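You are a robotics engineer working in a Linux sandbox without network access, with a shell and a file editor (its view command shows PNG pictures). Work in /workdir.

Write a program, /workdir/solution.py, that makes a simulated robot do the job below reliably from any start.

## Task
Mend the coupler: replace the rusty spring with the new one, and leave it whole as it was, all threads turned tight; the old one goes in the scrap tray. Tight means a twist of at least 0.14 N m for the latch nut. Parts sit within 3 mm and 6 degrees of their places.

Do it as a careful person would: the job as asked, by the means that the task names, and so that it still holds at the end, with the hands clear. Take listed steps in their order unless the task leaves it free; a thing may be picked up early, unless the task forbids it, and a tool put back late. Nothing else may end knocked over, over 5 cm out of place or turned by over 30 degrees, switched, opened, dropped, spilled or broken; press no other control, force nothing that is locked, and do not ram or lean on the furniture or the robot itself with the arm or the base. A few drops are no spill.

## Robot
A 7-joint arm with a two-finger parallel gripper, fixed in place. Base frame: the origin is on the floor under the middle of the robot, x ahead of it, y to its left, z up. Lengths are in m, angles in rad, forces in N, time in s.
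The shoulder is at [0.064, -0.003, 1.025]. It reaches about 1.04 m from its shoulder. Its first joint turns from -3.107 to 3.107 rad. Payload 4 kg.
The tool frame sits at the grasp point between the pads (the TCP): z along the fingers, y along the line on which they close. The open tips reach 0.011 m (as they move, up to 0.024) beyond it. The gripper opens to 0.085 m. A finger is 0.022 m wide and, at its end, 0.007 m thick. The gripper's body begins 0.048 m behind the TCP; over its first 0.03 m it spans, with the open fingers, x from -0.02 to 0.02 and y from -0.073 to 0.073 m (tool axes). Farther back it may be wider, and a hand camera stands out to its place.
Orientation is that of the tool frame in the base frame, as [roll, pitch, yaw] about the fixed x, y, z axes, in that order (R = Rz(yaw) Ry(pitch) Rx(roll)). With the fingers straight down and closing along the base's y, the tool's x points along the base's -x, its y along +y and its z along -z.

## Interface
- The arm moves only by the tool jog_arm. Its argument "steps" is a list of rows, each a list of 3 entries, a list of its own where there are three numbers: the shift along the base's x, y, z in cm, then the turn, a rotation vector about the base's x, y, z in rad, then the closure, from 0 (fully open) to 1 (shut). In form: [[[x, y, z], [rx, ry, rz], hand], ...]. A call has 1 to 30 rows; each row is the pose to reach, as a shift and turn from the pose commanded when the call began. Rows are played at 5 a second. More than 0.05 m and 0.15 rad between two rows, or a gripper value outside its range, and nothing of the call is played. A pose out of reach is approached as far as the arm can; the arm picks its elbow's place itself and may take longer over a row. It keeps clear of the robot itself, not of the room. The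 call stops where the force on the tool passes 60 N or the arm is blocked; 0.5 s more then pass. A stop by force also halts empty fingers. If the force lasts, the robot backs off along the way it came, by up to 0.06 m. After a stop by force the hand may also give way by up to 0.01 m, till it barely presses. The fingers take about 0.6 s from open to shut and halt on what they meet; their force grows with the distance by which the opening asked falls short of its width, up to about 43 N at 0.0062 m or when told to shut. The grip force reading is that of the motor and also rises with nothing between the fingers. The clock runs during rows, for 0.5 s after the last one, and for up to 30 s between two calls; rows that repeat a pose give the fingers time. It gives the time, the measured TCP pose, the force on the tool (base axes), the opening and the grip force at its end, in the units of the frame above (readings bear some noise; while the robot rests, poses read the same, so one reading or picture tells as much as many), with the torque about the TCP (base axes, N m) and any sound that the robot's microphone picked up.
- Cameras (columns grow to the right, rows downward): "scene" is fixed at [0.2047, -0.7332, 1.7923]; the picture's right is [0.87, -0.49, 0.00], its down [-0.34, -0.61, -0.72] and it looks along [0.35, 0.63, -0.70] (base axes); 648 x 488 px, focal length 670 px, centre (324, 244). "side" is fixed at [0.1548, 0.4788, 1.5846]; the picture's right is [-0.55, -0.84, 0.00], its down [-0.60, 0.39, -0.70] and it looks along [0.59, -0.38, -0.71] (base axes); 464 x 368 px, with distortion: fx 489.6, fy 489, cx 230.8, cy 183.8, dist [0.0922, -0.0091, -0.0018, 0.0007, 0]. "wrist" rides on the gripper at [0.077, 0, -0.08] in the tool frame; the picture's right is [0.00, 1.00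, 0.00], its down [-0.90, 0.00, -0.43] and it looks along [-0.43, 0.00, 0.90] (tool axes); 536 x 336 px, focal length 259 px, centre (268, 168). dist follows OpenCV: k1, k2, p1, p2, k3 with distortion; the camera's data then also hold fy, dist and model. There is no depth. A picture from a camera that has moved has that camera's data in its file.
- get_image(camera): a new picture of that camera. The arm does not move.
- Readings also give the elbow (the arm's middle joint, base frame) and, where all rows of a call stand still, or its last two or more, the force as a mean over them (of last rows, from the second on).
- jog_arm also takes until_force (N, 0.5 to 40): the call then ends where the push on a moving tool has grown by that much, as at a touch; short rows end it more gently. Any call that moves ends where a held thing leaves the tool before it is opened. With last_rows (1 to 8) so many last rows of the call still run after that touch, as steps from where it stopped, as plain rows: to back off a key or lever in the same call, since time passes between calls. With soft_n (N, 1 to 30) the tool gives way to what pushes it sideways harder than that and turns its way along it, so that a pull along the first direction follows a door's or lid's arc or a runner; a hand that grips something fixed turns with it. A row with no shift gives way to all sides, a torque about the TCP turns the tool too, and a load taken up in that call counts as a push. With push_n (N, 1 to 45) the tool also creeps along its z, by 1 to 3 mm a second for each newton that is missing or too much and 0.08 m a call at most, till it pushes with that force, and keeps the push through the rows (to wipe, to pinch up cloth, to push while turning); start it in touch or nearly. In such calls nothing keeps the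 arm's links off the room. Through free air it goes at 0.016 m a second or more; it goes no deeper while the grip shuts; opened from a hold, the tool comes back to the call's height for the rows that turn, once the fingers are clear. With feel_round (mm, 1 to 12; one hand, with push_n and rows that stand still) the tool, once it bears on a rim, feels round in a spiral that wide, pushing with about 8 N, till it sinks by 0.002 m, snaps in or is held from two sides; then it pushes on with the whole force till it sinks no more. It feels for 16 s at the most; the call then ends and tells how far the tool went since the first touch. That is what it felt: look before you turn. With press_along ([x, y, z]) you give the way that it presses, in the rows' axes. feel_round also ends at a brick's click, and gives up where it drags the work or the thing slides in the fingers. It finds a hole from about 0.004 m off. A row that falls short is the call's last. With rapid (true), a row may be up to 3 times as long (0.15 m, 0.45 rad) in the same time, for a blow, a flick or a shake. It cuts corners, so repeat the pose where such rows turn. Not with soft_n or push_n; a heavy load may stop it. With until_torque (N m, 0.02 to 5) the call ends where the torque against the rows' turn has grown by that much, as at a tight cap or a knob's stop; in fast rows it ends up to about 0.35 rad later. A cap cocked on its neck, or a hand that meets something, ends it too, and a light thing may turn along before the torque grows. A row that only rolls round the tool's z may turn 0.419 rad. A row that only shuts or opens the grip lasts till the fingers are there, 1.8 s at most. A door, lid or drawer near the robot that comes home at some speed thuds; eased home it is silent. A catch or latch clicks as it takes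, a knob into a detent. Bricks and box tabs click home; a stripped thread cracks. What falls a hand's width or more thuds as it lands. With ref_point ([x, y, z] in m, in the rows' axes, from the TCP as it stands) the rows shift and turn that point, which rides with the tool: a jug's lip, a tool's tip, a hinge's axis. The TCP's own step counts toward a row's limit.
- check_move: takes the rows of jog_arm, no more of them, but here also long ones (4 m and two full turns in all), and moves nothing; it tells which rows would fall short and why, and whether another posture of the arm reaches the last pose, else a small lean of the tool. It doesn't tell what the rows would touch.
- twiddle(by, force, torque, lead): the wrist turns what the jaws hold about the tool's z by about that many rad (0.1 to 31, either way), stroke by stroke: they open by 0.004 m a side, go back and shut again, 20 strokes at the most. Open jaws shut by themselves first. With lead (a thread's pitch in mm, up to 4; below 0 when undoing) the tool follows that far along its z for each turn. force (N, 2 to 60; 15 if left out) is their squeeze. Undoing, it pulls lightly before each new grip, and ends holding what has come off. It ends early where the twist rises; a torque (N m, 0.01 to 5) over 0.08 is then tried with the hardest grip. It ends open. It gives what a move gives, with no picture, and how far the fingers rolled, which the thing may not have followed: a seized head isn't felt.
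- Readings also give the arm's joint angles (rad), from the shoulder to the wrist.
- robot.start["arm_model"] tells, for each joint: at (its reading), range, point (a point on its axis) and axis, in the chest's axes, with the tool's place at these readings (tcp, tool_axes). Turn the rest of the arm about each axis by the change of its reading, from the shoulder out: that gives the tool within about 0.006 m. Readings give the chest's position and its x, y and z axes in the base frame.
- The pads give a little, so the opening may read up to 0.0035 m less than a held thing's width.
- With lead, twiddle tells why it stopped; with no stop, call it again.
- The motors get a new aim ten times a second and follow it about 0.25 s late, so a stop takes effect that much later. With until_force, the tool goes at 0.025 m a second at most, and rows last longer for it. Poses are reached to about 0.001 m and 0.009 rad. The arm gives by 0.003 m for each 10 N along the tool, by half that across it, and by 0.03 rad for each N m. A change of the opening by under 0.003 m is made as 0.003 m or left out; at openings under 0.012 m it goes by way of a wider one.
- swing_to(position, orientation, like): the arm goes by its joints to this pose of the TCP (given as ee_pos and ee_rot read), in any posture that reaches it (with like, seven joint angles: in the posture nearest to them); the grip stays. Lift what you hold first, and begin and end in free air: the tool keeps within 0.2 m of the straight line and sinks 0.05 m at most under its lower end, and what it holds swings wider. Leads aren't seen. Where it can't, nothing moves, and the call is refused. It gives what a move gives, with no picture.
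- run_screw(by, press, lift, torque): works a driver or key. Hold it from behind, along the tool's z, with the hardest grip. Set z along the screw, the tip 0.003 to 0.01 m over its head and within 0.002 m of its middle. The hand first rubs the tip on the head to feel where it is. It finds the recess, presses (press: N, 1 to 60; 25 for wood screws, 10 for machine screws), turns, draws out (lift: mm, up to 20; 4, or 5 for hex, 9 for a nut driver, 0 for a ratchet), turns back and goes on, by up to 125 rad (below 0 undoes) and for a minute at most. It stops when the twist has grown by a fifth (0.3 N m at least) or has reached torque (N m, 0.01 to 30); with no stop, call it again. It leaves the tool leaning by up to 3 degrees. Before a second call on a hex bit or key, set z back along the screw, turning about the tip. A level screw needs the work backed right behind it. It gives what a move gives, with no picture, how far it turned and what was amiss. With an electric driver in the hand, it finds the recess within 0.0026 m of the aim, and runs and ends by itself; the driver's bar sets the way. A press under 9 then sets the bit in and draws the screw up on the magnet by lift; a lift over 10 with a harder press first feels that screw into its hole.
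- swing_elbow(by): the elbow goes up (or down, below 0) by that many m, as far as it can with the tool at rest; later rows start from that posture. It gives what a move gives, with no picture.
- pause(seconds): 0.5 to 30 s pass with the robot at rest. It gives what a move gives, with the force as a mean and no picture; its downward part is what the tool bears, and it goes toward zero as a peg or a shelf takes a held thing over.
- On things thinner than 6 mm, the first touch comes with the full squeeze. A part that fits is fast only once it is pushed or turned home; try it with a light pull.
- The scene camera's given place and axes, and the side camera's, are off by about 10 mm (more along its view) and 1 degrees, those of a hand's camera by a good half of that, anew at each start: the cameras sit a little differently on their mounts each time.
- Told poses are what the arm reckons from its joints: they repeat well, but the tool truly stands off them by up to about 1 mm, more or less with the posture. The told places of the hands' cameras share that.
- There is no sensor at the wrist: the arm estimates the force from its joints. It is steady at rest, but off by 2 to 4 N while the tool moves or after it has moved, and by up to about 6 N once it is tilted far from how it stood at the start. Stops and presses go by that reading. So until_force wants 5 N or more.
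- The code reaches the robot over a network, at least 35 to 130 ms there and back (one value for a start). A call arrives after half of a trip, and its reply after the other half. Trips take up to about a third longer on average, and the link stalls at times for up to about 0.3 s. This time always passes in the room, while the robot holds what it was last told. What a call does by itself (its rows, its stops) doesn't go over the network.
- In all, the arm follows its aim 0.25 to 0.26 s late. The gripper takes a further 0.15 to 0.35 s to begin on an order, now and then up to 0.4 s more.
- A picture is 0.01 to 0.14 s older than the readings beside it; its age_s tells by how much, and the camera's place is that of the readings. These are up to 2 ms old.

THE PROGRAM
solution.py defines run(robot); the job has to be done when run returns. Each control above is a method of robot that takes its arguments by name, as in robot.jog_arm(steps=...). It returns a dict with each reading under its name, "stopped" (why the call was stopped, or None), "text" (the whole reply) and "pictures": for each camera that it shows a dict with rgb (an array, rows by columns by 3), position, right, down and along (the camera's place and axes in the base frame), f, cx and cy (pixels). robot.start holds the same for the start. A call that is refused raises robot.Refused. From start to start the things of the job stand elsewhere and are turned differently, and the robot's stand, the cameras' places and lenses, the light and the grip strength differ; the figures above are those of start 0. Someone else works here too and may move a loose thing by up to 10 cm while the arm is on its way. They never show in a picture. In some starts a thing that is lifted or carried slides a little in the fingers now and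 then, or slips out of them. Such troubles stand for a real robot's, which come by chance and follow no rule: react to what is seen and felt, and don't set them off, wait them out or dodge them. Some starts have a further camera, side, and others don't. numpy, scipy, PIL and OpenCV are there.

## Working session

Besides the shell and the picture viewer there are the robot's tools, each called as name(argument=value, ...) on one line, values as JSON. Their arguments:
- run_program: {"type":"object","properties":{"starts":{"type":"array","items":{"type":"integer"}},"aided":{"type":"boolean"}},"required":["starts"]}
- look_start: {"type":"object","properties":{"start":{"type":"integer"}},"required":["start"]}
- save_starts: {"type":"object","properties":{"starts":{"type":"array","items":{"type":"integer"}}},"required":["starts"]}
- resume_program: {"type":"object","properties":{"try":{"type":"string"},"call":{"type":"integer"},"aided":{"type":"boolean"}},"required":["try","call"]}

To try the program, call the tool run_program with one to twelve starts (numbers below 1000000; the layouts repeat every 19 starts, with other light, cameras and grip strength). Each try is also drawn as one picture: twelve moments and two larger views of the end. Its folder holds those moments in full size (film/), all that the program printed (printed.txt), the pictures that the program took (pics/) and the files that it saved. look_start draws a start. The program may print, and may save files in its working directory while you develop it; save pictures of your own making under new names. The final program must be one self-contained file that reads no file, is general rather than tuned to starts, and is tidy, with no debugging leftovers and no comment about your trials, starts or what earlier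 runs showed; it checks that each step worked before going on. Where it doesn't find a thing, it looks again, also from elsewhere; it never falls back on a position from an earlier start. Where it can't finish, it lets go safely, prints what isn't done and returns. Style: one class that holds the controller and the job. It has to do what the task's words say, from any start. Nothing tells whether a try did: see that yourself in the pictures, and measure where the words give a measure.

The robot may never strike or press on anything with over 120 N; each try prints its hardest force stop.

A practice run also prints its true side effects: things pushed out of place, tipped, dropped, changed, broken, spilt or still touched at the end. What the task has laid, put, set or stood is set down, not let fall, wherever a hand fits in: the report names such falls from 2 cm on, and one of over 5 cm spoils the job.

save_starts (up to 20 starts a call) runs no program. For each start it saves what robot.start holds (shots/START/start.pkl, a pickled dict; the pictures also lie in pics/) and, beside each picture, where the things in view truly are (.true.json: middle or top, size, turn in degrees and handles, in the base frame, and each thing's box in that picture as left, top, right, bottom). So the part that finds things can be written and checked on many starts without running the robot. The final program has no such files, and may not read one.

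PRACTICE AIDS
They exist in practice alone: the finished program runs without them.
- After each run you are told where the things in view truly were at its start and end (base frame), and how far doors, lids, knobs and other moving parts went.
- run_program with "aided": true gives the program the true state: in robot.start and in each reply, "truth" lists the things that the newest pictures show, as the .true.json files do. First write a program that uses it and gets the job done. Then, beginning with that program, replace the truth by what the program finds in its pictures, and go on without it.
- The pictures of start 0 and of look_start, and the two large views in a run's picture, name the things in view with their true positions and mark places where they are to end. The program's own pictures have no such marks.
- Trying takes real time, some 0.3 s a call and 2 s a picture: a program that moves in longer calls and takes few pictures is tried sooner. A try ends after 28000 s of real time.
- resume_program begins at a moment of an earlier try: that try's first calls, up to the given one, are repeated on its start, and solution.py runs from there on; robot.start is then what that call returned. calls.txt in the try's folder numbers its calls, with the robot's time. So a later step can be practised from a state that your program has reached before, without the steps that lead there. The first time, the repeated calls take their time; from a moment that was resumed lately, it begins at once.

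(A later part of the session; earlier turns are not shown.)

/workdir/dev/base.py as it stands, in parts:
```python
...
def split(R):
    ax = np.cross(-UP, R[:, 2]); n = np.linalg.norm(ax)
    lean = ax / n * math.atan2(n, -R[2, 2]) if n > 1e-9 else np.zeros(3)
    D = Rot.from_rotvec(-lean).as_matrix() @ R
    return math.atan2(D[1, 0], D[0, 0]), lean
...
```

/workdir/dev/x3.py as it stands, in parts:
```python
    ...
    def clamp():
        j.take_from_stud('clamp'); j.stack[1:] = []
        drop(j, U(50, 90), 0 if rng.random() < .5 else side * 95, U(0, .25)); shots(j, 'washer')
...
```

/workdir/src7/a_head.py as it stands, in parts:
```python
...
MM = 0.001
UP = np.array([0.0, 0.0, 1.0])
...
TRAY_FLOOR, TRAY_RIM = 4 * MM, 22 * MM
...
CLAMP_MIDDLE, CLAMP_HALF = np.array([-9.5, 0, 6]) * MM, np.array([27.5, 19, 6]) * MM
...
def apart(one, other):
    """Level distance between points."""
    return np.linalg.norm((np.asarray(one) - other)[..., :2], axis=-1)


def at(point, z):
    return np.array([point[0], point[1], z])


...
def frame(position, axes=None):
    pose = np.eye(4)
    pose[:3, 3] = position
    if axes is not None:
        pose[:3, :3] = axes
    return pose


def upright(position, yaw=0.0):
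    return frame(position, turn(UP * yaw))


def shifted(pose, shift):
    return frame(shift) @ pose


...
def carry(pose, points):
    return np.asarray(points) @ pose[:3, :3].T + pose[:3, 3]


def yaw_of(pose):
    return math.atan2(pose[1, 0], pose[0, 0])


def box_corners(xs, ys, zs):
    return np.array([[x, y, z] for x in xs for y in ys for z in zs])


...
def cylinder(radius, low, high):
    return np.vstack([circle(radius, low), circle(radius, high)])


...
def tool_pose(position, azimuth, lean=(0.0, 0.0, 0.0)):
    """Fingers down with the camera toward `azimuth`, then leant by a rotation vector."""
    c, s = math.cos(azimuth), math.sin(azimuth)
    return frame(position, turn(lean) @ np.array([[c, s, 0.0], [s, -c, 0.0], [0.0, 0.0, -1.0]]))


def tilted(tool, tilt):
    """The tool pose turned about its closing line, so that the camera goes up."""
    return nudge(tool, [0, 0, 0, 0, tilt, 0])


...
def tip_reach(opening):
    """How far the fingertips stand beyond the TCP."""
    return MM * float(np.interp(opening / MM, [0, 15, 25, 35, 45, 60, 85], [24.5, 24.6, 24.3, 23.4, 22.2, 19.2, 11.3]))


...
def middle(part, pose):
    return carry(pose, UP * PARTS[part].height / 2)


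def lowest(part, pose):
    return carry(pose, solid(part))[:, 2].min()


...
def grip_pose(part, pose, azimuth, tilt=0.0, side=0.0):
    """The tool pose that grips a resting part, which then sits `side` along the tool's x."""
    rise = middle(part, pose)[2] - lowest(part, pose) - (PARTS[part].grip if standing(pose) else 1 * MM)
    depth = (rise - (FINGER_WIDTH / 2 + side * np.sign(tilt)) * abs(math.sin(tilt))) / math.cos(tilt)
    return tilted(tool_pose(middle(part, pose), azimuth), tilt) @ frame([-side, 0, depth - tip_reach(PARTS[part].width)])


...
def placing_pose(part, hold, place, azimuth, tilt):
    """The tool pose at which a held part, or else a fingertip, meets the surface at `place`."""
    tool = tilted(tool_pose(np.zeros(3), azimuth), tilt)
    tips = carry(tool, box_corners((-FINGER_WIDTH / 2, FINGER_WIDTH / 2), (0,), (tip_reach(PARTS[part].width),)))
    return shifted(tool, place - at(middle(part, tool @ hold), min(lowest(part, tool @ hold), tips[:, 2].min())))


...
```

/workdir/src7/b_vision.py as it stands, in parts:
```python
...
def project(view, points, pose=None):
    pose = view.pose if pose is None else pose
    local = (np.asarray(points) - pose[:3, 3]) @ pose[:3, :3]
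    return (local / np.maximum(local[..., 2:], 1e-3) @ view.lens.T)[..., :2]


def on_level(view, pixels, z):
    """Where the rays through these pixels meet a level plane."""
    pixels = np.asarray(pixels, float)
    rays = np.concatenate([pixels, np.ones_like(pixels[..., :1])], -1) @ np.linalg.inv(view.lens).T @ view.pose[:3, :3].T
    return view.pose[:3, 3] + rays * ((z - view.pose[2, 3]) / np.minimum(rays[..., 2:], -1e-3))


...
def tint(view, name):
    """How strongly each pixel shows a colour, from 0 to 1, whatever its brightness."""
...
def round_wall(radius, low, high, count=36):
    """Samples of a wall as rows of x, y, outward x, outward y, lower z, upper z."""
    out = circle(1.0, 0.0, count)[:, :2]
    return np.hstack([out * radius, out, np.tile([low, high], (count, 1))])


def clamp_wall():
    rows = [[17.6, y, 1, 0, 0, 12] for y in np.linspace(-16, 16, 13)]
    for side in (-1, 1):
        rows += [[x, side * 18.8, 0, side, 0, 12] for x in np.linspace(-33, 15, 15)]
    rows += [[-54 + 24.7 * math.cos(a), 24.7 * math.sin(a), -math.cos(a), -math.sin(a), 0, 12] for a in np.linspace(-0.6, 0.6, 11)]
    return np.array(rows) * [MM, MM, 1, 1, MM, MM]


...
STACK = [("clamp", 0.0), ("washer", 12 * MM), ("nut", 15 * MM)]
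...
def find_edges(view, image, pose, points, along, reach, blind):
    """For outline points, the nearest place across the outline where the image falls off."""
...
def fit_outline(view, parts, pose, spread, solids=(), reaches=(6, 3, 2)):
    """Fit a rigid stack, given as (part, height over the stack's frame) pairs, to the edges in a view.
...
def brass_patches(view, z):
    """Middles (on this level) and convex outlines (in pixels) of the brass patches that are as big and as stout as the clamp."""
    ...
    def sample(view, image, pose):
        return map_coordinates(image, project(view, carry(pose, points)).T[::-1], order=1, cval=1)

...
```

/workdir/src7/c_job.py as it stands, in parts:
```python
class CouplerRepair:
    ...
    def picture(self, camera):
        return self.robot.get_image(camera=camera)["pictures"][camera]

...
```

```bash
cd /workdir && cat >> dev/ed.py <<'EOF'
def lines(p,d):
    L=open('/workdir/'+p).read().split('\n')
    for k in sorted(d,key=lambda k:-(k if isinstance(k,int) else k[0])):
        a,b=(k,k) if isinstance(k,int) else k
        L[a-1:b]=d[k].strip('\n').split('\n')
    open('/workdir/'+p,'w').write('\n'.join(L))
EOF
sed -n 44,68p src/a_head.py | cut -c1-60 | cat -n | sed -n 1,25p; python3 - <<'EOF'
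exec(open('/workdir/dev/ed.py').read())
lines('src/a_head.py', {
(45,53): '''
def part_data(width, height, seat, grip, opening, score):
    """A part's size, the height of its seated underside over the stud's top, how far above its underside the
    fingertips grip it and how wide they open for that (all in mm), and the score at which a picture shows it."""
    return SimpleNamespace(width=width * MM, height=height * MM, seat=seat * MM, grip=grip * MM, opening=opening * MM,
                           score=score)


PARTS = {
    "old spring": part_data(width=17.6, height=34, seat=-67, grip=18, opening=30, score=0.35),
    "new spring": part_data(width=17.6, height=34, seat=-67, grip=18, opening=32, score=0.62),
    "clamp": part_data(width=38, height=12, seat=-33, grip=1, opening=50, score=0.45),
    "washer": part_data(width=30, height=3, seat=-21, grip=0.8, opening=35, score=0.6),
    "nut": part_data(width=19, height=14, seat=-18, grip=1, opening=32, score=0.5),
}
''',
(58,61): '''
# The coupler as boxes (lower and upper corner, in the stud's frame): base plate, cup, channel floor, walls, stud.
COUPLER = MM * np.array([
    [[-111, -55, -117], [146, 55, -106]], [[-95, -37, -106], [-21, 37, -35]], [[-33, -38, -106], [150, 38, -67]],
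    [[-58, -38, -67], [45, -33, -35]], [[-58, 33, -67], [45, 38, -35]],
    [[45, -38, -67], [150, -33, -13]], [[45, 33, -67], [150, 38, -13]],
    [[-5, -5, -67], [5, 5, 0]]])
''',
64: '''
# Where a part can come to rest on the coupler (from x, to x, half width, level): cup, channel, base plate.
''',
(218,224): '''
    half, tip = opening / 2 / MM, tip_reach(opening) / MM
    sections = [(13, (half - 1, half + 9), (tip - 40, tip + 2)),
                (15, (half, half + 18), (tip - 50, tip - 9)),
                (21, (half - 4, half + 45), (-70, tip - 39))]
    return [carry(tool, box_corners((-x, x), ys, zs) * (MM, side * MM, MM))
            for side in (-1, 1) for x, ys, zs in sections]
''',
(231,232): '''
    sections = np.array([(-78, 30, 64 + 0.22 * half), (-63, 20, 58 + 0.37 * half), (-48, 20, 50 + 0.54 * half),
                         (-33, 19, 41 + 0.7 * half), (tip - 42, 15, half + 22), (tip - 26, 13, half + 16),
                         (tip - 12, 12, half + 14), (tip, 11, half + 7)])
''',
(272,273): '''
        ways += [(math.pi / 2, yaw) for yaw in np.arange(24) * math.pi / 12]
        ways += [(0.75 * math.pi, yaw) for yaw in np.arange(12) * math.pi / 6]
    poses = [frame(np.zeros(3), Rotation.from_euler("zyz", [math.pi / 2, *way]).as_matrix()) for way in ways]
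''',
297: '''
    middled = tilted(tool_pose(middle(part, pose), azimuth), tilt)
    return middled @ frame([-side, 0, depth - tip_reach(PARTS[part].width)])
''',
301: '''
    """Grips from above, straight or tilted. For the thin washer the fingertips have to come down to its underside."""
''',
314: '''
        twists = (0.0, 0.35, -0.35, 0.7, -0.7)
        for roll, tilt, twist in itertools.product((0.0, 0.3, -0.3), (0.0, 0.3, -0.3, 0.6), twists):
''',
323: '''
                clear = carry(ends, tips)[:, 2].min() > lowest("clamp", pose) + 0.5 * MM
                if clear and np.all(np.abs(pinched) < CLAMP_HALF):
''',
(335,337): '''
    """The tilt that lays the clamp lowest, or that gives another part a quarter turn toward upright if any does."""
    def clamp_height(angle):
        return carry(placing_pose(part, hold, 0 * UP, 0.0, angle) @ hold, CLAMP_MIDDLE)[2] + 2 * MM * abs(angle)

    if part == "clamp":
        return min(np.arange(-12, 21) / 20, key=clamp_height)
''',
(345,346): '''
    """The grips, with the camera toward one of these azimuths, from which a fallen part can be turned upright."""
    grips = [grip_pose(part, pose, azimuth, tilt, -math.copysign(3 * MM, tilt))
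             for azimuth in azimuths for tilt in (-0.57, -0.42, 0.8, 0.95)]
''',
351: '''
    """The grips of which one will be needed for a part that is put down in this pose, from this azimuth."""
''',
})
lines('src/b_vision.py', {
13: '''
    fy = picture.get("fy", picture["f"])
    lens = np.array([[picture["f"], 0, picture["cx"]], [0, fy, picture["cy"]], [0, 0, 1.0]])
''',
17: '''
    hidden = np.zeros(rgb.shape[:2], np.uint8)
    return SimpleNamespace(rgb=rgb, lens=lens, pose=frame(picture["position"], axes), hidden=hidden)
''',
29: '''
    pixels = np.concatenate([pixels, np.ones_like(pixels[..., :1])], -1)
    rays = pixels @ np.linalg.inv(view.lens).T @ view.pose[:3, :3].T
''',
37: '''
        pixels = np.clip(project(view, corners), -2000, 2000).round().astype(np.int32)
        cv2.fillConvexPoly(mask, cv2.convexHull(pixels), 1)
''',
52: '''
    disc = cv2.getStructuringElement(cv2.MORPH_ELLIPSE, (size, size))
    return cv2.morphologyEx(mask.astype(np.uint8), cv2.MORPH_OPEN, disc) > 0
''',
105: '''
    rows += [[-54 + 24.7 * math.cos(a), 24.7 * math.sin(a), -math.cos(a), -math.sin(a), 0, 12]
             for a in np.linspace(-0.6, 0.6, 11)]
''',
(110,111): '''
WALL = {
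    "clamp": clamp_wall(),
    "washer": round_wall(14.5 * MM, 0, 3 * MM),
    "nut": round_wall(7.95 * MM, 10.8 * MM, 14 * MM),
    "new spring": round_wall(8.85 * MM, 0.7 * MM, 33.3 * MM),
    "old spring": round_wall(8.85 * MM, 0.7 * MM, 33.3 * MM),
}
''',
114: '''
STACK_SOLIDS = [cylinder(12, 15, 27) * MM, cylinder(9.5, 27, 30) * MM, cylinder(6, 20, 34) * MM]
''',
129: '''
    # The clamp's sides mirror what is round them. Of its lower edges only the tail's, over the channel, is trusted.
''',
149: '''
    return SimpleNamespace(points=points[good], pixels=(pixels + normal * offset[:, None])[good], normals=normal[good],
                           visible=int(seen.sum()))
''',
(172,173): '''
            blind = view.hidden if part == "nut" else covered
            found.append(find_edges(view, images[part], now, points + UP * lift, along, reach, blind))
        edges = SimpleNamespace(**{key: np.vstack([getattr(one, key) for one in found])
                                   for key in ("points", "pixels", "normals")})
''',
186: '''
    return [(points[labels == k].mean(0), labels == k) for k in range(1, count)
            if smallest < stats[k, cv2.CC_STAT_AREA] * cell < largest]
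''',
198: '''
        near, far = (away > 0.03) & (away < 0.05), (away > 0.09) & (away < 0.14)
        ranked.append((min(area / 1200e-6, 1) * grey[near].mean() * bench[far].mean(), place))
''',
213: '''
        kernel = (face / face.sum() - rim / rim.sum()).astype(np.float32)
        score = cv2.filter2D(brass, -1, kernel, borderType=cv2.BORDER_CONSTANT)
''',
223: '''
    spread = [5 * MM, 5 * MM, 5 * MM, 0.02, 0.02, 0.15]
    fits = [fit_outline(view, STACK, pose, spread, STACK_SOLIDS) for pose, score in matches if score > 0.45]
''',
(229,232): '''
    """The clamp's pose, or that turned end for end: whichever has less brass in its hole and its hollow nose."""
    def brass_in_hollows(one):
        hollows = carry(one, box_corners((-35, -33, -2, 2), (-3, 3), (6,)) * MM)
        return sum(map_coordinates(tint(view, "brass"), project(view, hollows).T[::-1], order=1).sum()
                   for view in views)

    return min((pose, pose @ upright(2 * at(CLAMP_MIDDLE, 0), math.pi)), key=brass_in_hollows)
''',
(236,237): '''
    """The exact pose of a part that stands near a guess and on its level, or None where too little of it shows."""
    spread = [3 * MM, 3 * MM, 0.01 * MM, 0.001, 0.001, 0.1 if part == "clamp" else 0.001]
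    pose, share, _ = fit_outline(view, [(part, 0)], guess, spread)
''',
242: '''
    """Middles (on this level) and convex outlines (in pixels) of the brass patches that may be the clamp."""
''',
255: '''
    """The clamp's pose, however it lies, from its silhouettes near a place in several views; None if none fits."""
''',
258: '''
        patches = brass_patches(view, place[2])
        centre, hull = min(patches, key=lambda patch: apart(patch[0], place), default=(None, None))
''',
262: '''
        stations = np.arange(40) * lengths[-1] / 40
        pixels = np.column_stack([np.interp(stations, lengths, np.append(line, line[0])) for line in hull.T])
''',
264: '''
        pixels = pixels[map_coordinates(blind, pixels.T[::-1], order=0) == 0]
        rays.append(on_level(view, pixels, 0.0) - view.pose[:3, 3])
''',
(281,283): '''
    leans = ((0, 0), (50, 0), (-50, 0), (0, 50), (0, -50), (0, 90), (85, 0))
    turns = Rotation.from_euler("ZYX", [(yaw, *lean) for yaw in (0, 45, 90, 135) for lean in leans], degrees=True)
    starts = [np.append(np.linalg.solve(normal, moment) / MM, 30 * vector) for vector in turns.as_rotvec()]
    fits = [least_squares(clearance, start, loss="soft_l1", f_scale=0.7, max_nfev=30) for start in starts]
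    best = min(fits, key=lambda fit: fit.cost)
''',
291: '''
    red = (tint(view, "red") > 0.5).astype(np.uint8)
    for contour in cv2.findContours(red, cv2.RETR_EXTERNAL, cv2.CHAIN_APPROX_SIMPLE)[0]:
''',
297: '''
                pose = upright(at(centre, bench_z + TRAY_FLOOR), math.radians(angle))
                return SimpleNamespace(pose=pose, half=np.array(sides) / 2)
''',
334: '''
    """Weights on the layers of `cues` for a part at this pose, in a square of the picture, and the score's base."""
''',
367: '''
    weights = np.dstack([1.4 * edges[..., :2] / max(edges[..., 2].sum(), 1),
                         0.55 * collar - 0.8 * (inside - blue) / area, -0.6 * ring])
''',
383: '''
    """Of these poses, each slid on its level by up to `reach`, the one that suits the layers best, and its score."""
''',
412: '''
    if share > 0.5 and apart(pose[:3, 3], seat[:3, 3]) < 5 * MM:
        return upright(at(seat[:3, 3], pose[2, 3]), yaw_of(pose))
    return None
''',
416: '''
    """The stud's pose in a view that is matched to an earlier one along the walls and cup; None where they differ."""
''',
432: '''
        fit = least_squares(lambda x: (sample(now, second, moved(x)) - wanted)[seen], x,
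                            loss="soft_l1", f_scale=0.05, max_nfev=25)
''',
(463,464): '''
        probes = [project(view, carry(view.tool, points + way * inward - shifts), view.told) for way in (1, -1)]
        grey, dark = (map_coordinates(view.rgb[..., 1], pixels.T[::-1], order=0, cval=255).T for pixels in probes)
''',
469: '''
        moved = SimpleNamespace(lens=view.lens, pose=shifted(view.told, view.tool[:3, :3] @ shift))
''',
})
EOF
diff src7/a_head.py src/a_head.py | head -150; for f in src/a_head.py src/b_vision.py; do awk 'length>120 {print FNR": "$0}' $f; done
```

```text
     1	
     2	# Each part's size, where its underside sits below the stud'
     3	# how wide they open for that, and the score at which a pict
     4	PARTS = {
     5	    "old spring": SimpleNamespace(width=17.6 * MM, height=34
     6	    "new spring": SimpleNamespace(width=17.6 * MM, height=34
     7	    "clamp": SimpleNamespace(width=38 * MM, height=12 * MM, 
     8	    "washer": SimpleNamespace(width=30 * MM, height=3 * MM, 
     9	    "nut": SimpleNamespace(width=19 * MM, height=14 * MM, se
    10	}
    11	
    12	# The middle and the half sides of the box round the clamp.
    13	CLAMP_MIDDLE, CLAMP_HALF = np.array([-9.5, 0, 6]) * MM, np.a
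    14	
    15	# The coupler as boxes (lower and upper corner, mm, in the s
    16	COUPLER = np.array([[[-111, -55, -117], [146, 55, -106]], [[
    17	                    [[-58, -38, -67], [45, -33, -35]], [[-58
    18	                    [[45, -38, -67], [150, -33, -13]], [[45,
    19	# The middle of the bowl's rim, in the cup.
    20	BOWL = np.array([-58, 0, -35]) * MM
    21	# Where a part can come to rest on the coupler (mm): from x,
    22	LEDGES = np.array([[-80, -36, 22, -56.5], [-30, 150, 33, -67
    23	# While the clamp is on, a part can also lodge between it an
    24	BESIDE_CLAMP = np.array([-36, 22, 38, -34]) * MM
    25	
45,46c45,51
< # Each part's size, where its underside sits below the stud's top, how far above its underside the fingertips grip it,
< # how wide they open for that, and the score at which a picture is taken to show it.
---
> def part_data(width, height, seat, grip, opening, score):
>     """A part's size, the height of its seated underside over the stud's top, how far above its underside the
>     fingertips grip it and how wide they open for that (all in mm), and the score at which a picture shows it."""
>     return SimpleNamespace(width=width * MM, height=height * MM, seat=seat * MM, grip=grip * MM, opening=opening * MM,
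>                            score=score)
> 
> 
48,52c53,57
<     "old spring": SimpleNamespace(width=17.6 * MM, height=34 * MM, seat=-67 * MM, grip=18 * MM, opening=30 * MM, score=0.35),
<     "new spring": SimpleNamespace(width=17.6 * MM, height=34 * MM, seat=-67 * MM, grip=18 * MM, opening=32 * MM, score=0.62),
<     "clamp": SimpleNamespace(width=38 * MM, height=12 * MM, seat=-33 * MM, grip=1 * MM, opening=50 * MM, score=0.45),
<     "washer": SimpleNamespace(width=30 * MM, height=3 * MM, seat=-21 * MM, grip=0.8 * MM, opening=35 * MM, score=0.6),
<     "nut": SimpleNamespace(width=19 * MM, height=14 * MM, seat=-18 * MM, grip=1 * MM, opening=32 * MM, score=0.5),
---
>     "old spring": part_data(width=17.6, height=34, seat=-67, grip=18, opening=30, score=0.35),
>     "new spring": part_data(width=17.6, height=34, seat=-67, grip=18, opening=32, score=0.62),
>     "clamp": part_data(width=38, height=12, seat=-33, grip=1, opening=50, score=0.45),
>     "washer": part_data(width=30, height=3, seat=-21, grip=0.8, opening=35, score=0.6),
>     "nut": part_data(width=19, height=14, seat=-18, grip=1, opening=32, score=0.5),
58,61c63,68
< # The coupler as boxes (lower and upper corner, mm, in the stud's frame): base plate, cup, channel floor, walls, stud.
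< COUPLER = np.array([[[-111, -55, -117], [146, 55, -106]], [[-95, -37, -106], [-21, 37, -35]], [[-33, -38, -106], [150, 38, -67]],
<                     [[-58, -38, -67], [45, -33, -35]], [[-58, 33, -67], [45, 38, -35]],
<                     [[45, -38, -67], [150, -33, -13]], [[45, 33, -67], [150, 38, -13]], [[-5, -5, -67], [5, 5, 0]]]) * MM
---
> # The coupler as boxes (lower and upper corner, in the stud's frame): base plate, cup, channel floor, walls, stud.
> COUPLER = MM * np.array([
>     [[-111, -55, -117], [146, 55, -106]], [[-95, -37, -106], [-21, 37, -35]], [[-33, -38, -106], [150, 38, -67]],
>     [[-58, -38, -67], [45, -33, -35]], [[-58, 33, -67], [45, 38, -35]],
>     [[45, -38, -67], [150, -33, -13]], [[45, 33, -67], [150, 38, -13]],
>     [[-5, -5, -67], [5, 5, 0]]])
64c71
< # Where a part can come to rest on the coupler (mm): from x, to x, half width, level. These are the cup, the channel and the base plate.
---
> # Where a part can come to rest on the coupler (from x, to x, half width, level): cup, channel, base plate.
218,224c225,230
<     half, tip = opening / 2, tip_reach(opening)
<     boxes = []
<     for side in (-1, 1):
<         boxes.append(box_corners((-13 * MM, 13 * MM), (side * (half - MM), side * (half + 9 * MM)), (tip - 40 * MM, tip + 2 * MM)))
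<         boxes.append(box_corners((-15 * MM, 15 * MM), (side * half, side * (half + 18 * MM)), (tip - 50 * MM, tip - 9 * MM)))
<         boxes.append(box_corners((-21 * MM, 21 * MM), (side * (half - 4 * MM), side * (half + 45 * MM)), (-70 * MM, tip - 39 * MM)))
<     return [carry(tool, box) for box in boxes]
---
>     half, tip = opening / 2 / MM, tip_reach(opening) / MM
>     sections = [(13, (half - 1, half + 9), (tip - 40, tip + 2)),
>                 (15, (half, half + 18), (tip - 50, tip - 9)),
>                 (21, (half - 4, half + 45), (-70, tip - 39))]
>     return [carry(tool, box_corners((-x, x), ys, zs) * (MM, side * MM, MM))
>             for side in (-1, 1) for x, ys, zs in sections]
231,232c237,239
<     sections = np.array([(-78, 30, 64 + 0.22 * half), (-63, 20, 58 + 0.37 * half), (-48, 20, 50 + 0.54 * half), (-33, 19, 41 + 0.7 * half),
<                          (tip - 42, 15, half + 22), (tip - 26, 13, half + 16), (tip - 12, 12, half + 14), (tip, 11, half + 7)])
---
>     sections = np.array([(-78, 30, 64 + 0.22 * half), (-63, 20, 58 + 0.37 * half), (-48, 20, 50 + 0.54 * half),
>                          (-33, 19, 41 + 0.7 * half), (tip - 42, 15, half + 22), (tip - 26, 13, half + 16),
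>                          (tip - 12, 12, half + 14), (tip, 11, half + 7)])
272,273c279,281
<         ways += [(math.pi / 2, yaw) for yaw in np.arange(24) * math.pi / 12] + [(0.75 * math.pi, yaw) for yaw in np.arange(12) * math.pi / 6]
<     poses = [frame(np.zeros(3), Rotation.from_euler("zyz", [math.pi / 2, pitch, yaw]).as_matrix()) for pitch, yaw in ways]
---
>         ways += [(math.pi / 2, yaw) for yaw in np.arange(24) * math.pi / 12]
>         ways += [(0.75 * math.pi, yaw) for yaw in np.arange(12) * math.pi / 6]
>     poses = [frame(np.zeros(3), Rotation.from_euler("zyz", [math.pi / 2, *way]).as_matrix()) for way in ways]
297c305,306
<     return tilted(tool_pose(middle(part, pose), azimuth), tilt) @ frame([-side, 0, depth - tip_reach(PARTS[part].width)])
---
>     middled = tilted(tool_pose(middle(part, pose), azimuth), tilt)
>     return middled @ frame([-side, 0, depth - tip_reach(PARTS[part].width)])
301c310
<     """Grips from above, straight or tilted. The thin washer has to lie where the fingertips come nearly down to its underside."""
---
>     """Grips from above, straight or tilted. For the thin washer the fingertips have to come down to its underside."""
314c323,324
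<         for roll, tilt, twist in itertools.product((0.0, 0.3, -0.3), (0.0, 0.3, -0.3, 0.6), (0.0, 0.35, -0.35, 0.7, -0.7)):
---
>         twists = (0.0, 0.35, -0.35, 0.7, -0.7)
>         for roll, tilt, twist in itertools.product((0.0, 0.3, -0.3), (0.0, 0.3, -0.3, 0.6), twists):
323c333,334
<                 if np.all(np.abs(pinched) < CLAMP_HALF) and carry(ends, tips)[:, 2].min() > lowest("clamp", pose) + 0.5 * MM:
---
>                 clear = carry(ends, tips)[:, 2].min() > lowest("clamp", pose) + 0.5 * MM
>                 if clear and np.all(np.abs(pinched) < CLAMP_HALF):
335c346,349
<     """The tilt that lays the clamp lowest, or gives another part, gripped at `tilt`, a quarter turn toward upright if it can."""
---
>     """The tilt that lays the clamp lowest, or that gives another part a quarter turn toward upright if any does."""
>     def clamp_height(angle):
>         return carry(placing_pose(part, hold, 0 * UP, 0.0, angle) @ hold, CLAMP_MIDDLE)[2] + 2 * MM * abs(angle)
> 
337c351
<         return min(np.arange(-12, 21) / 20, key=lambda angle: carry(placing_pose(part, hold, 0 * UP, 0.0, angle) @ hold, CLAMP_MIDDLE)[2] + 2 * MM * abs(angle))
---
>         return min(np.arange(-12, 21) / 20, key=clamp_height)
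345,346c359,361
<     """The grips, with the camera toward one of these azimuths, from which a fallen part can be turned toward upright."""
<     grips = [grip_pose(part, pose, azimuth, tilt, -math.copysign(3 * MM, tilt)) for azimuth in azimuths for tilt in (-0.57, -0.42, 0.8, 0.95)]
---
>     """The grips, with the camera toward one of these azimuths, from which a fallen part can be turned upright."""
>     grips = [grip_pose(part, pose, azimuth, tilt, -math.copysign(3 * MM, tilt))
>              for azimuth in azimuths for tilt in (-0.57, -0.42, 0.8, 0.95)]
351c366
<     """The grips of which one will be needed for a part that is put down in this pose, with the camera toward `azimuth`."""
---
>     """The grips of which one will be needed for a part that is put down in this pose, from this azimuth."""
```

```bash
cd /workdir && awk 'length>120 {print FNR": "$0}' src/c_job.py
```

```text
69:             found = filter(None, (find_stack(wide, at(place, self.seat_z("clamp")), 0.05) for place in coupler_candidates(wide, self.bench_z)[:2]))
102:             self.move(within_reach(tool_pose(at(stack[:3, 3], self.bench_z + STUD_TOP + height), yaw_of(stack))), settle=True)
123:         """Undo the nut and put it aside. It is rested on its thread and gripped deeper for the way, unless the thread then catches it."""
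179:         if not (tight and all(self.fitted(part) for part in ("clamp", "washer", "nut")) and self.places["nut"][2, 3] < self.seat_z("nut") + 4 * MM):
185:         """Turn the nut, stroke by stroke, till the reason for a stop holds the words `until`; returns the last reason."""
199:             z = np.clip(z - self.reading["fingers rolled"] * PITCH_MM * MM / (2 * math.pi), self.seat_z("nut"), self.stud[2, 3] + THREAD_START)
214:         return self.on_stud(part) and (part != "clamp" or abs(wrap(yaw_of(self.places[part]) - yaw_of(self.stud))) < math.radians(4.5))
226:         return self.on_coupler(part, pose) or lowest(part, pose) > self.bench_z + 10 * MM or (part == "clamp" and pose[2, 2] < 0.999)
229:         """Whether the part is the clamp, and lies so near another on the bench that a finger has no room between them."""
234:                    for other, pose in self.places.items() if other != part and lowest(other, pose) < self.bench_z + 10 * MM)
239:         return np.all(np.abs(carry(np.linalg.inv(self.tray.pose), middle(part, self.places[part]))[:2]) < self.tray.half)
253:         near = [part for part in PARTS if part in self.doubtful and apart(self.doubtful[part], self.stud[:3, 3]) < 40 * MM]
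270:         """Bring the parts that are astray out to bare bench top. The clamp is moved where it may hide one or be in its way."""
336:         if self.move(shifted(start, UP * (self.stud[2, 3] - lowest(part, start @ self.hold))), step=4 * MM, until_force=9):
345:         """The pose from which the hand sets out for a grip: its fingertips are above the part, and above the stud if that is near."""
366:         """Take a part out of the bowl; tells whether it did. One that lies too near the wall for the fingers is drawn to the middle."""
395:         """Take the washer lightly, with the fingertips just clear of what it lies on. A hard grip would squeeze its thin rim out."""
446:         """The opening, the tool pose and the shift for a drag: along the channel, or else out from before the stud, or off the base plate."""
454:         offsets = sorted(itertools.product((0, 6, -6, 9 + spread, -9 - spread), (0, 2 + spread, -2 - spread)), key=np.linalg.norm)
455:         presses = [(opening, tilted(tool_pose(top, azimuth), tilt) @ frame([side * MM, across * MM + (opening + 7 * MM) / 2 * (opening > 0), -tip_reach(opening)]))
459:             gaps = [self.gap(tool, opening, shifts=np.linspace(0, shift, 7)).min() if reachable(tool) and self.gap(tool, opening) > 0 else -1.0
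475:         """A grip with room for the hand: one that turns a fallen part, or else one on its flanks, or else any that gets it out."""
489:             askew = MM * (20 * math.sqrt(abs(1 - line.max())) + 6 * line[2] + 2 * line[0]) + 0.3 * depth if part == "clamp" else 0.0
490:             return room(tool) - 0.4 * abs(side) - askew - MM * (twist / 2 + 2 * (abs(tilt_of(tool)) > 0.01) + 4 * abs(tilt_of(tool)))
493:         turning = [tool for tool in turning_grips(part, pose, flanks) if part != "clamp" and self.gap(tool, PARTS[part].opening, part) > 0]
496:         cramped = box_grips(pose) if part == "clamp" else plain_grips(part, pose, all_round, np.array([0, 4, -4, 7, -7]) * MM)
504:         """Put the held part on bare bench top: turned toward upright if the grip allows, and if it can be, with room for any further turn."""
542:         fits = self.held == "new spring" and abs(self.tilt) < 0.32 and reachable(seated) and self.gap(seated, PARTS[self.held].opening) > 2 * MM
554:         rings = [radius * MM * heading(yaw_of(self.stud) + angle) for radius in (2.2, 4.2) for angle in np.array([1, 4, 0, 3, 2, 5]) * math.pi / 3]
581:         fits = [fit_outline(view, [(self.held, 0)], view.tool @ shifted(self.hold, UP * slide), [0.5 * MM, 0.5 * MM, 4 * MM, 0.01, 0.03, 0.01])
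629:         covered = self.cover(view, COUPLER[-1:]) | shade(view, [carry(pose, solid(other)) for other, pose in others.items()])
632:         taken = [middle(other, pose) for other, pose in others.items()] + [self.stud[:3, 3]] + [carry(self.stud, BOWL)] * (part == "washer")
634:         places = (self.support(view, pixel, body[pixel[1], pixel[0]]) for pixel in peaks(likely * (covered == 0), 6 * MM * scale, 0.05))
635:         places = itertools.islice((place for place in places if place is not None and apart(taken, place).min() > 12 * MM), 14)
637:         return sorted(((score, pose) for pose, score in found if apart(taken, middle(part, pose)).min() > 12 * MM), key=lambda item: -item[0])
640:         """The point on the surface under a part that shows at this pixel, or None where none can rest or be told from glints."""
646:         for start, end, half, level in [BESIDE_CLAMP] * bool(self.on_stud("clamp")) + list(LEDGES[:2] if on_body else LEDGES):
660:                  for lift in np.arange(6) * 0.04 for azimuth in yaw_of(self.stud) + np.array([0, 1, -1, 2]) * math.pi / 2)
675:             if stud is None or apart(*(carry(one, [[0, 0, 0], [0.04, 0, 0]]) for one in (stud, self.stud))).max() < 1.2 * MM:
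678:             self.places.update({part: change @ pose for part, pose in self.places.items() if self.on_coupler(part, pose)})
687:         for x, y in ((0.06, 0), (-0.05, 0), (-0.16, 0), (-0.03, 0.09), (0.13, 0.09), (0.19, 0), (0.13, -0.09), (-0.03, -0.09)):
702:         """A small part's pose, or None. Each sighting is checked from right above: clear ones at once, faint ones after the last view."""
709:                 for score, pose in [best] if apart(place, expected) < 12 * MM else self.sight(self.look_at(place), part):
715:         """The clamp's pose, or None. Unless it lies flat on the bench where it is expected, it is looked at from three sides."""
719:             if score > PARTS["clamp"].score and expected[2] < self.bench_z + 20 * MM and not self.on_coupler("clamp", pose):
723:             places = [place for place, _ in brass_patches(view, self.bench_z + 0.04) if apart(place, self.stud[:3, 3]) < 0.3]
728:                 views = [self.look_at(carry(upright(place, yaw_of(self.stud)), offset)) for offset in ([0.03, 0.045, 0], [0.03, -0.045, 0], [-0.015, 0, 0])]
732:                     low = floor is not None and pose[2, 2] > 0.93 and abs(carry(pose, at(CLAMP_MIDDLE, 0))[2] - floor[2]) < 8 * MM
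738:         """The clamp's pose if it lies flat near a guess. Out on the bench, a washer that should ride on it has to be over its hole."""
749:         """The part's exact pose as seen from just above it, or None where it is no longer there. One that the coupler hides keeps its pose."""
782:             plan, points = plan_view(view, np.dstack([tint(view, name) for name in ("bench", "blue", "red")] + [view.hidden == 0]), centre, half, pixel)
790:         self.chart = SimpleNamespace(points=points, pixel=pixel, room=distance_transform_edt(seen[..., 0] > 0.5) * pixel, depth=depth * pixel)
807:         stacked = [carry(np.linalg.inv(self.stud) @ pose, solid(part)) for part, pose in self.places.items() if self.on_stud(part)]
809:         gaps = [outside(local, low, high) for low, high in boxes if local[..., 2].min() < high[2] + 20 * MM * (high[2] > -50 * MM)]
818:             gaps += [np.linalg.norm(points - middle(part, pose), axis=-1) - PARTS[part].width for part, pose in self.places.items()
833:         merit -= 6 * MM * ~reachable(tool_pose(UP * 0.16, 0.0), points) + 0.1 * np.maximum(self.charted(self.chart.depth, points) + 0.065, 0)
836:             return np.where(reachable(tool, tried + UP * 5 * MM), self.gap(tool, PARTS[part].opening + 10 * MM, part, tried), -1.0)
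840:             chosen = np.flatnonzero(reachable(tool, points + UP * 5 * MM) & (self.charted(self.chart.depth, points + at(wrist_of(tool), 0)) < 0.1))
843:                 gap = np.minimum(gaps(tool, points[chosen]), np.max([gaps(regrip, points[chosen]) for regrip in regrips], 0) if regrips else math.inf)
844:                 worth = np.minimum(gap, 15 * MM) + merit[chosen] - MM * abs(wrap(azimuth_and_lean(tool)[0] - yaw_of(self.stud)))
846:                 best = max(best, (worth.max(), shifted(tool, points[chosen[np.argmax(worth)]])), key=lambda item: item[0])
855:                                 (self.overview(place, 0.1) for place in last_seen + [carry(self.stud, [x, 0, 0]) for x in (0.25, 0.0, -0.25)]))
863:         return max(options, key=lambda tool: min(self.gap(tool, 35 * MM, self.held), 15 * MM) - 0.05 * np.linalg.norm(tool[:2, 2]) - 0.02 * apart(tool[:3, 3], self.tray.pose[:3, 3]))
874:         rows = [[(100 * (pose[:3, 3] - self.aim[:3, 3])).tolist(), turn_between(self.aim, pose).tolist(), closure] for pose in poses]
880:             self.aim = frame(0.7 * self.aim[:3, 3] + 0.3 * self.tool[:3, 3], turn(0.3 * turn_between(self.aim, self.tool)) @ self.aim[:3, :3])
900:             count = max(1, math.ceil(max(np.linalg.norm(shift) / step, (abs(spin) + np.linalg.norm(lean_to - lean)) / 0.14)))
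901:             poses += [tool_pose(start[:3, 3] + shift * k, azimuth + spin * k, lean + (lean_to - lean) * k) for k in np.arange(1, count + 1) / count]
913:             if stop or (np.linalg.norm(self.tool[:3, 3] - poses[first:first + 22][-1][:3, 3]) > 15 * MM and "push_n" not in options):
919:         hang = np.linalg.norm(carry(self.hold, solid(self.held)) * (0.3, 0, 1), axis=1).max() + SLIDE + 4 * MM if self.held else 0.0
938:         """Go up as far as the hand needs, across and down to a pose; with `direct`, a small change of pose is made at once."""
940:         if apart(goal[:3, 3], self.aim[:3, 3]) > (30 * MM if direct else 3 * MM) or np.linalg.norm(turn_between(self.aim, goal)) > 0.2:
```

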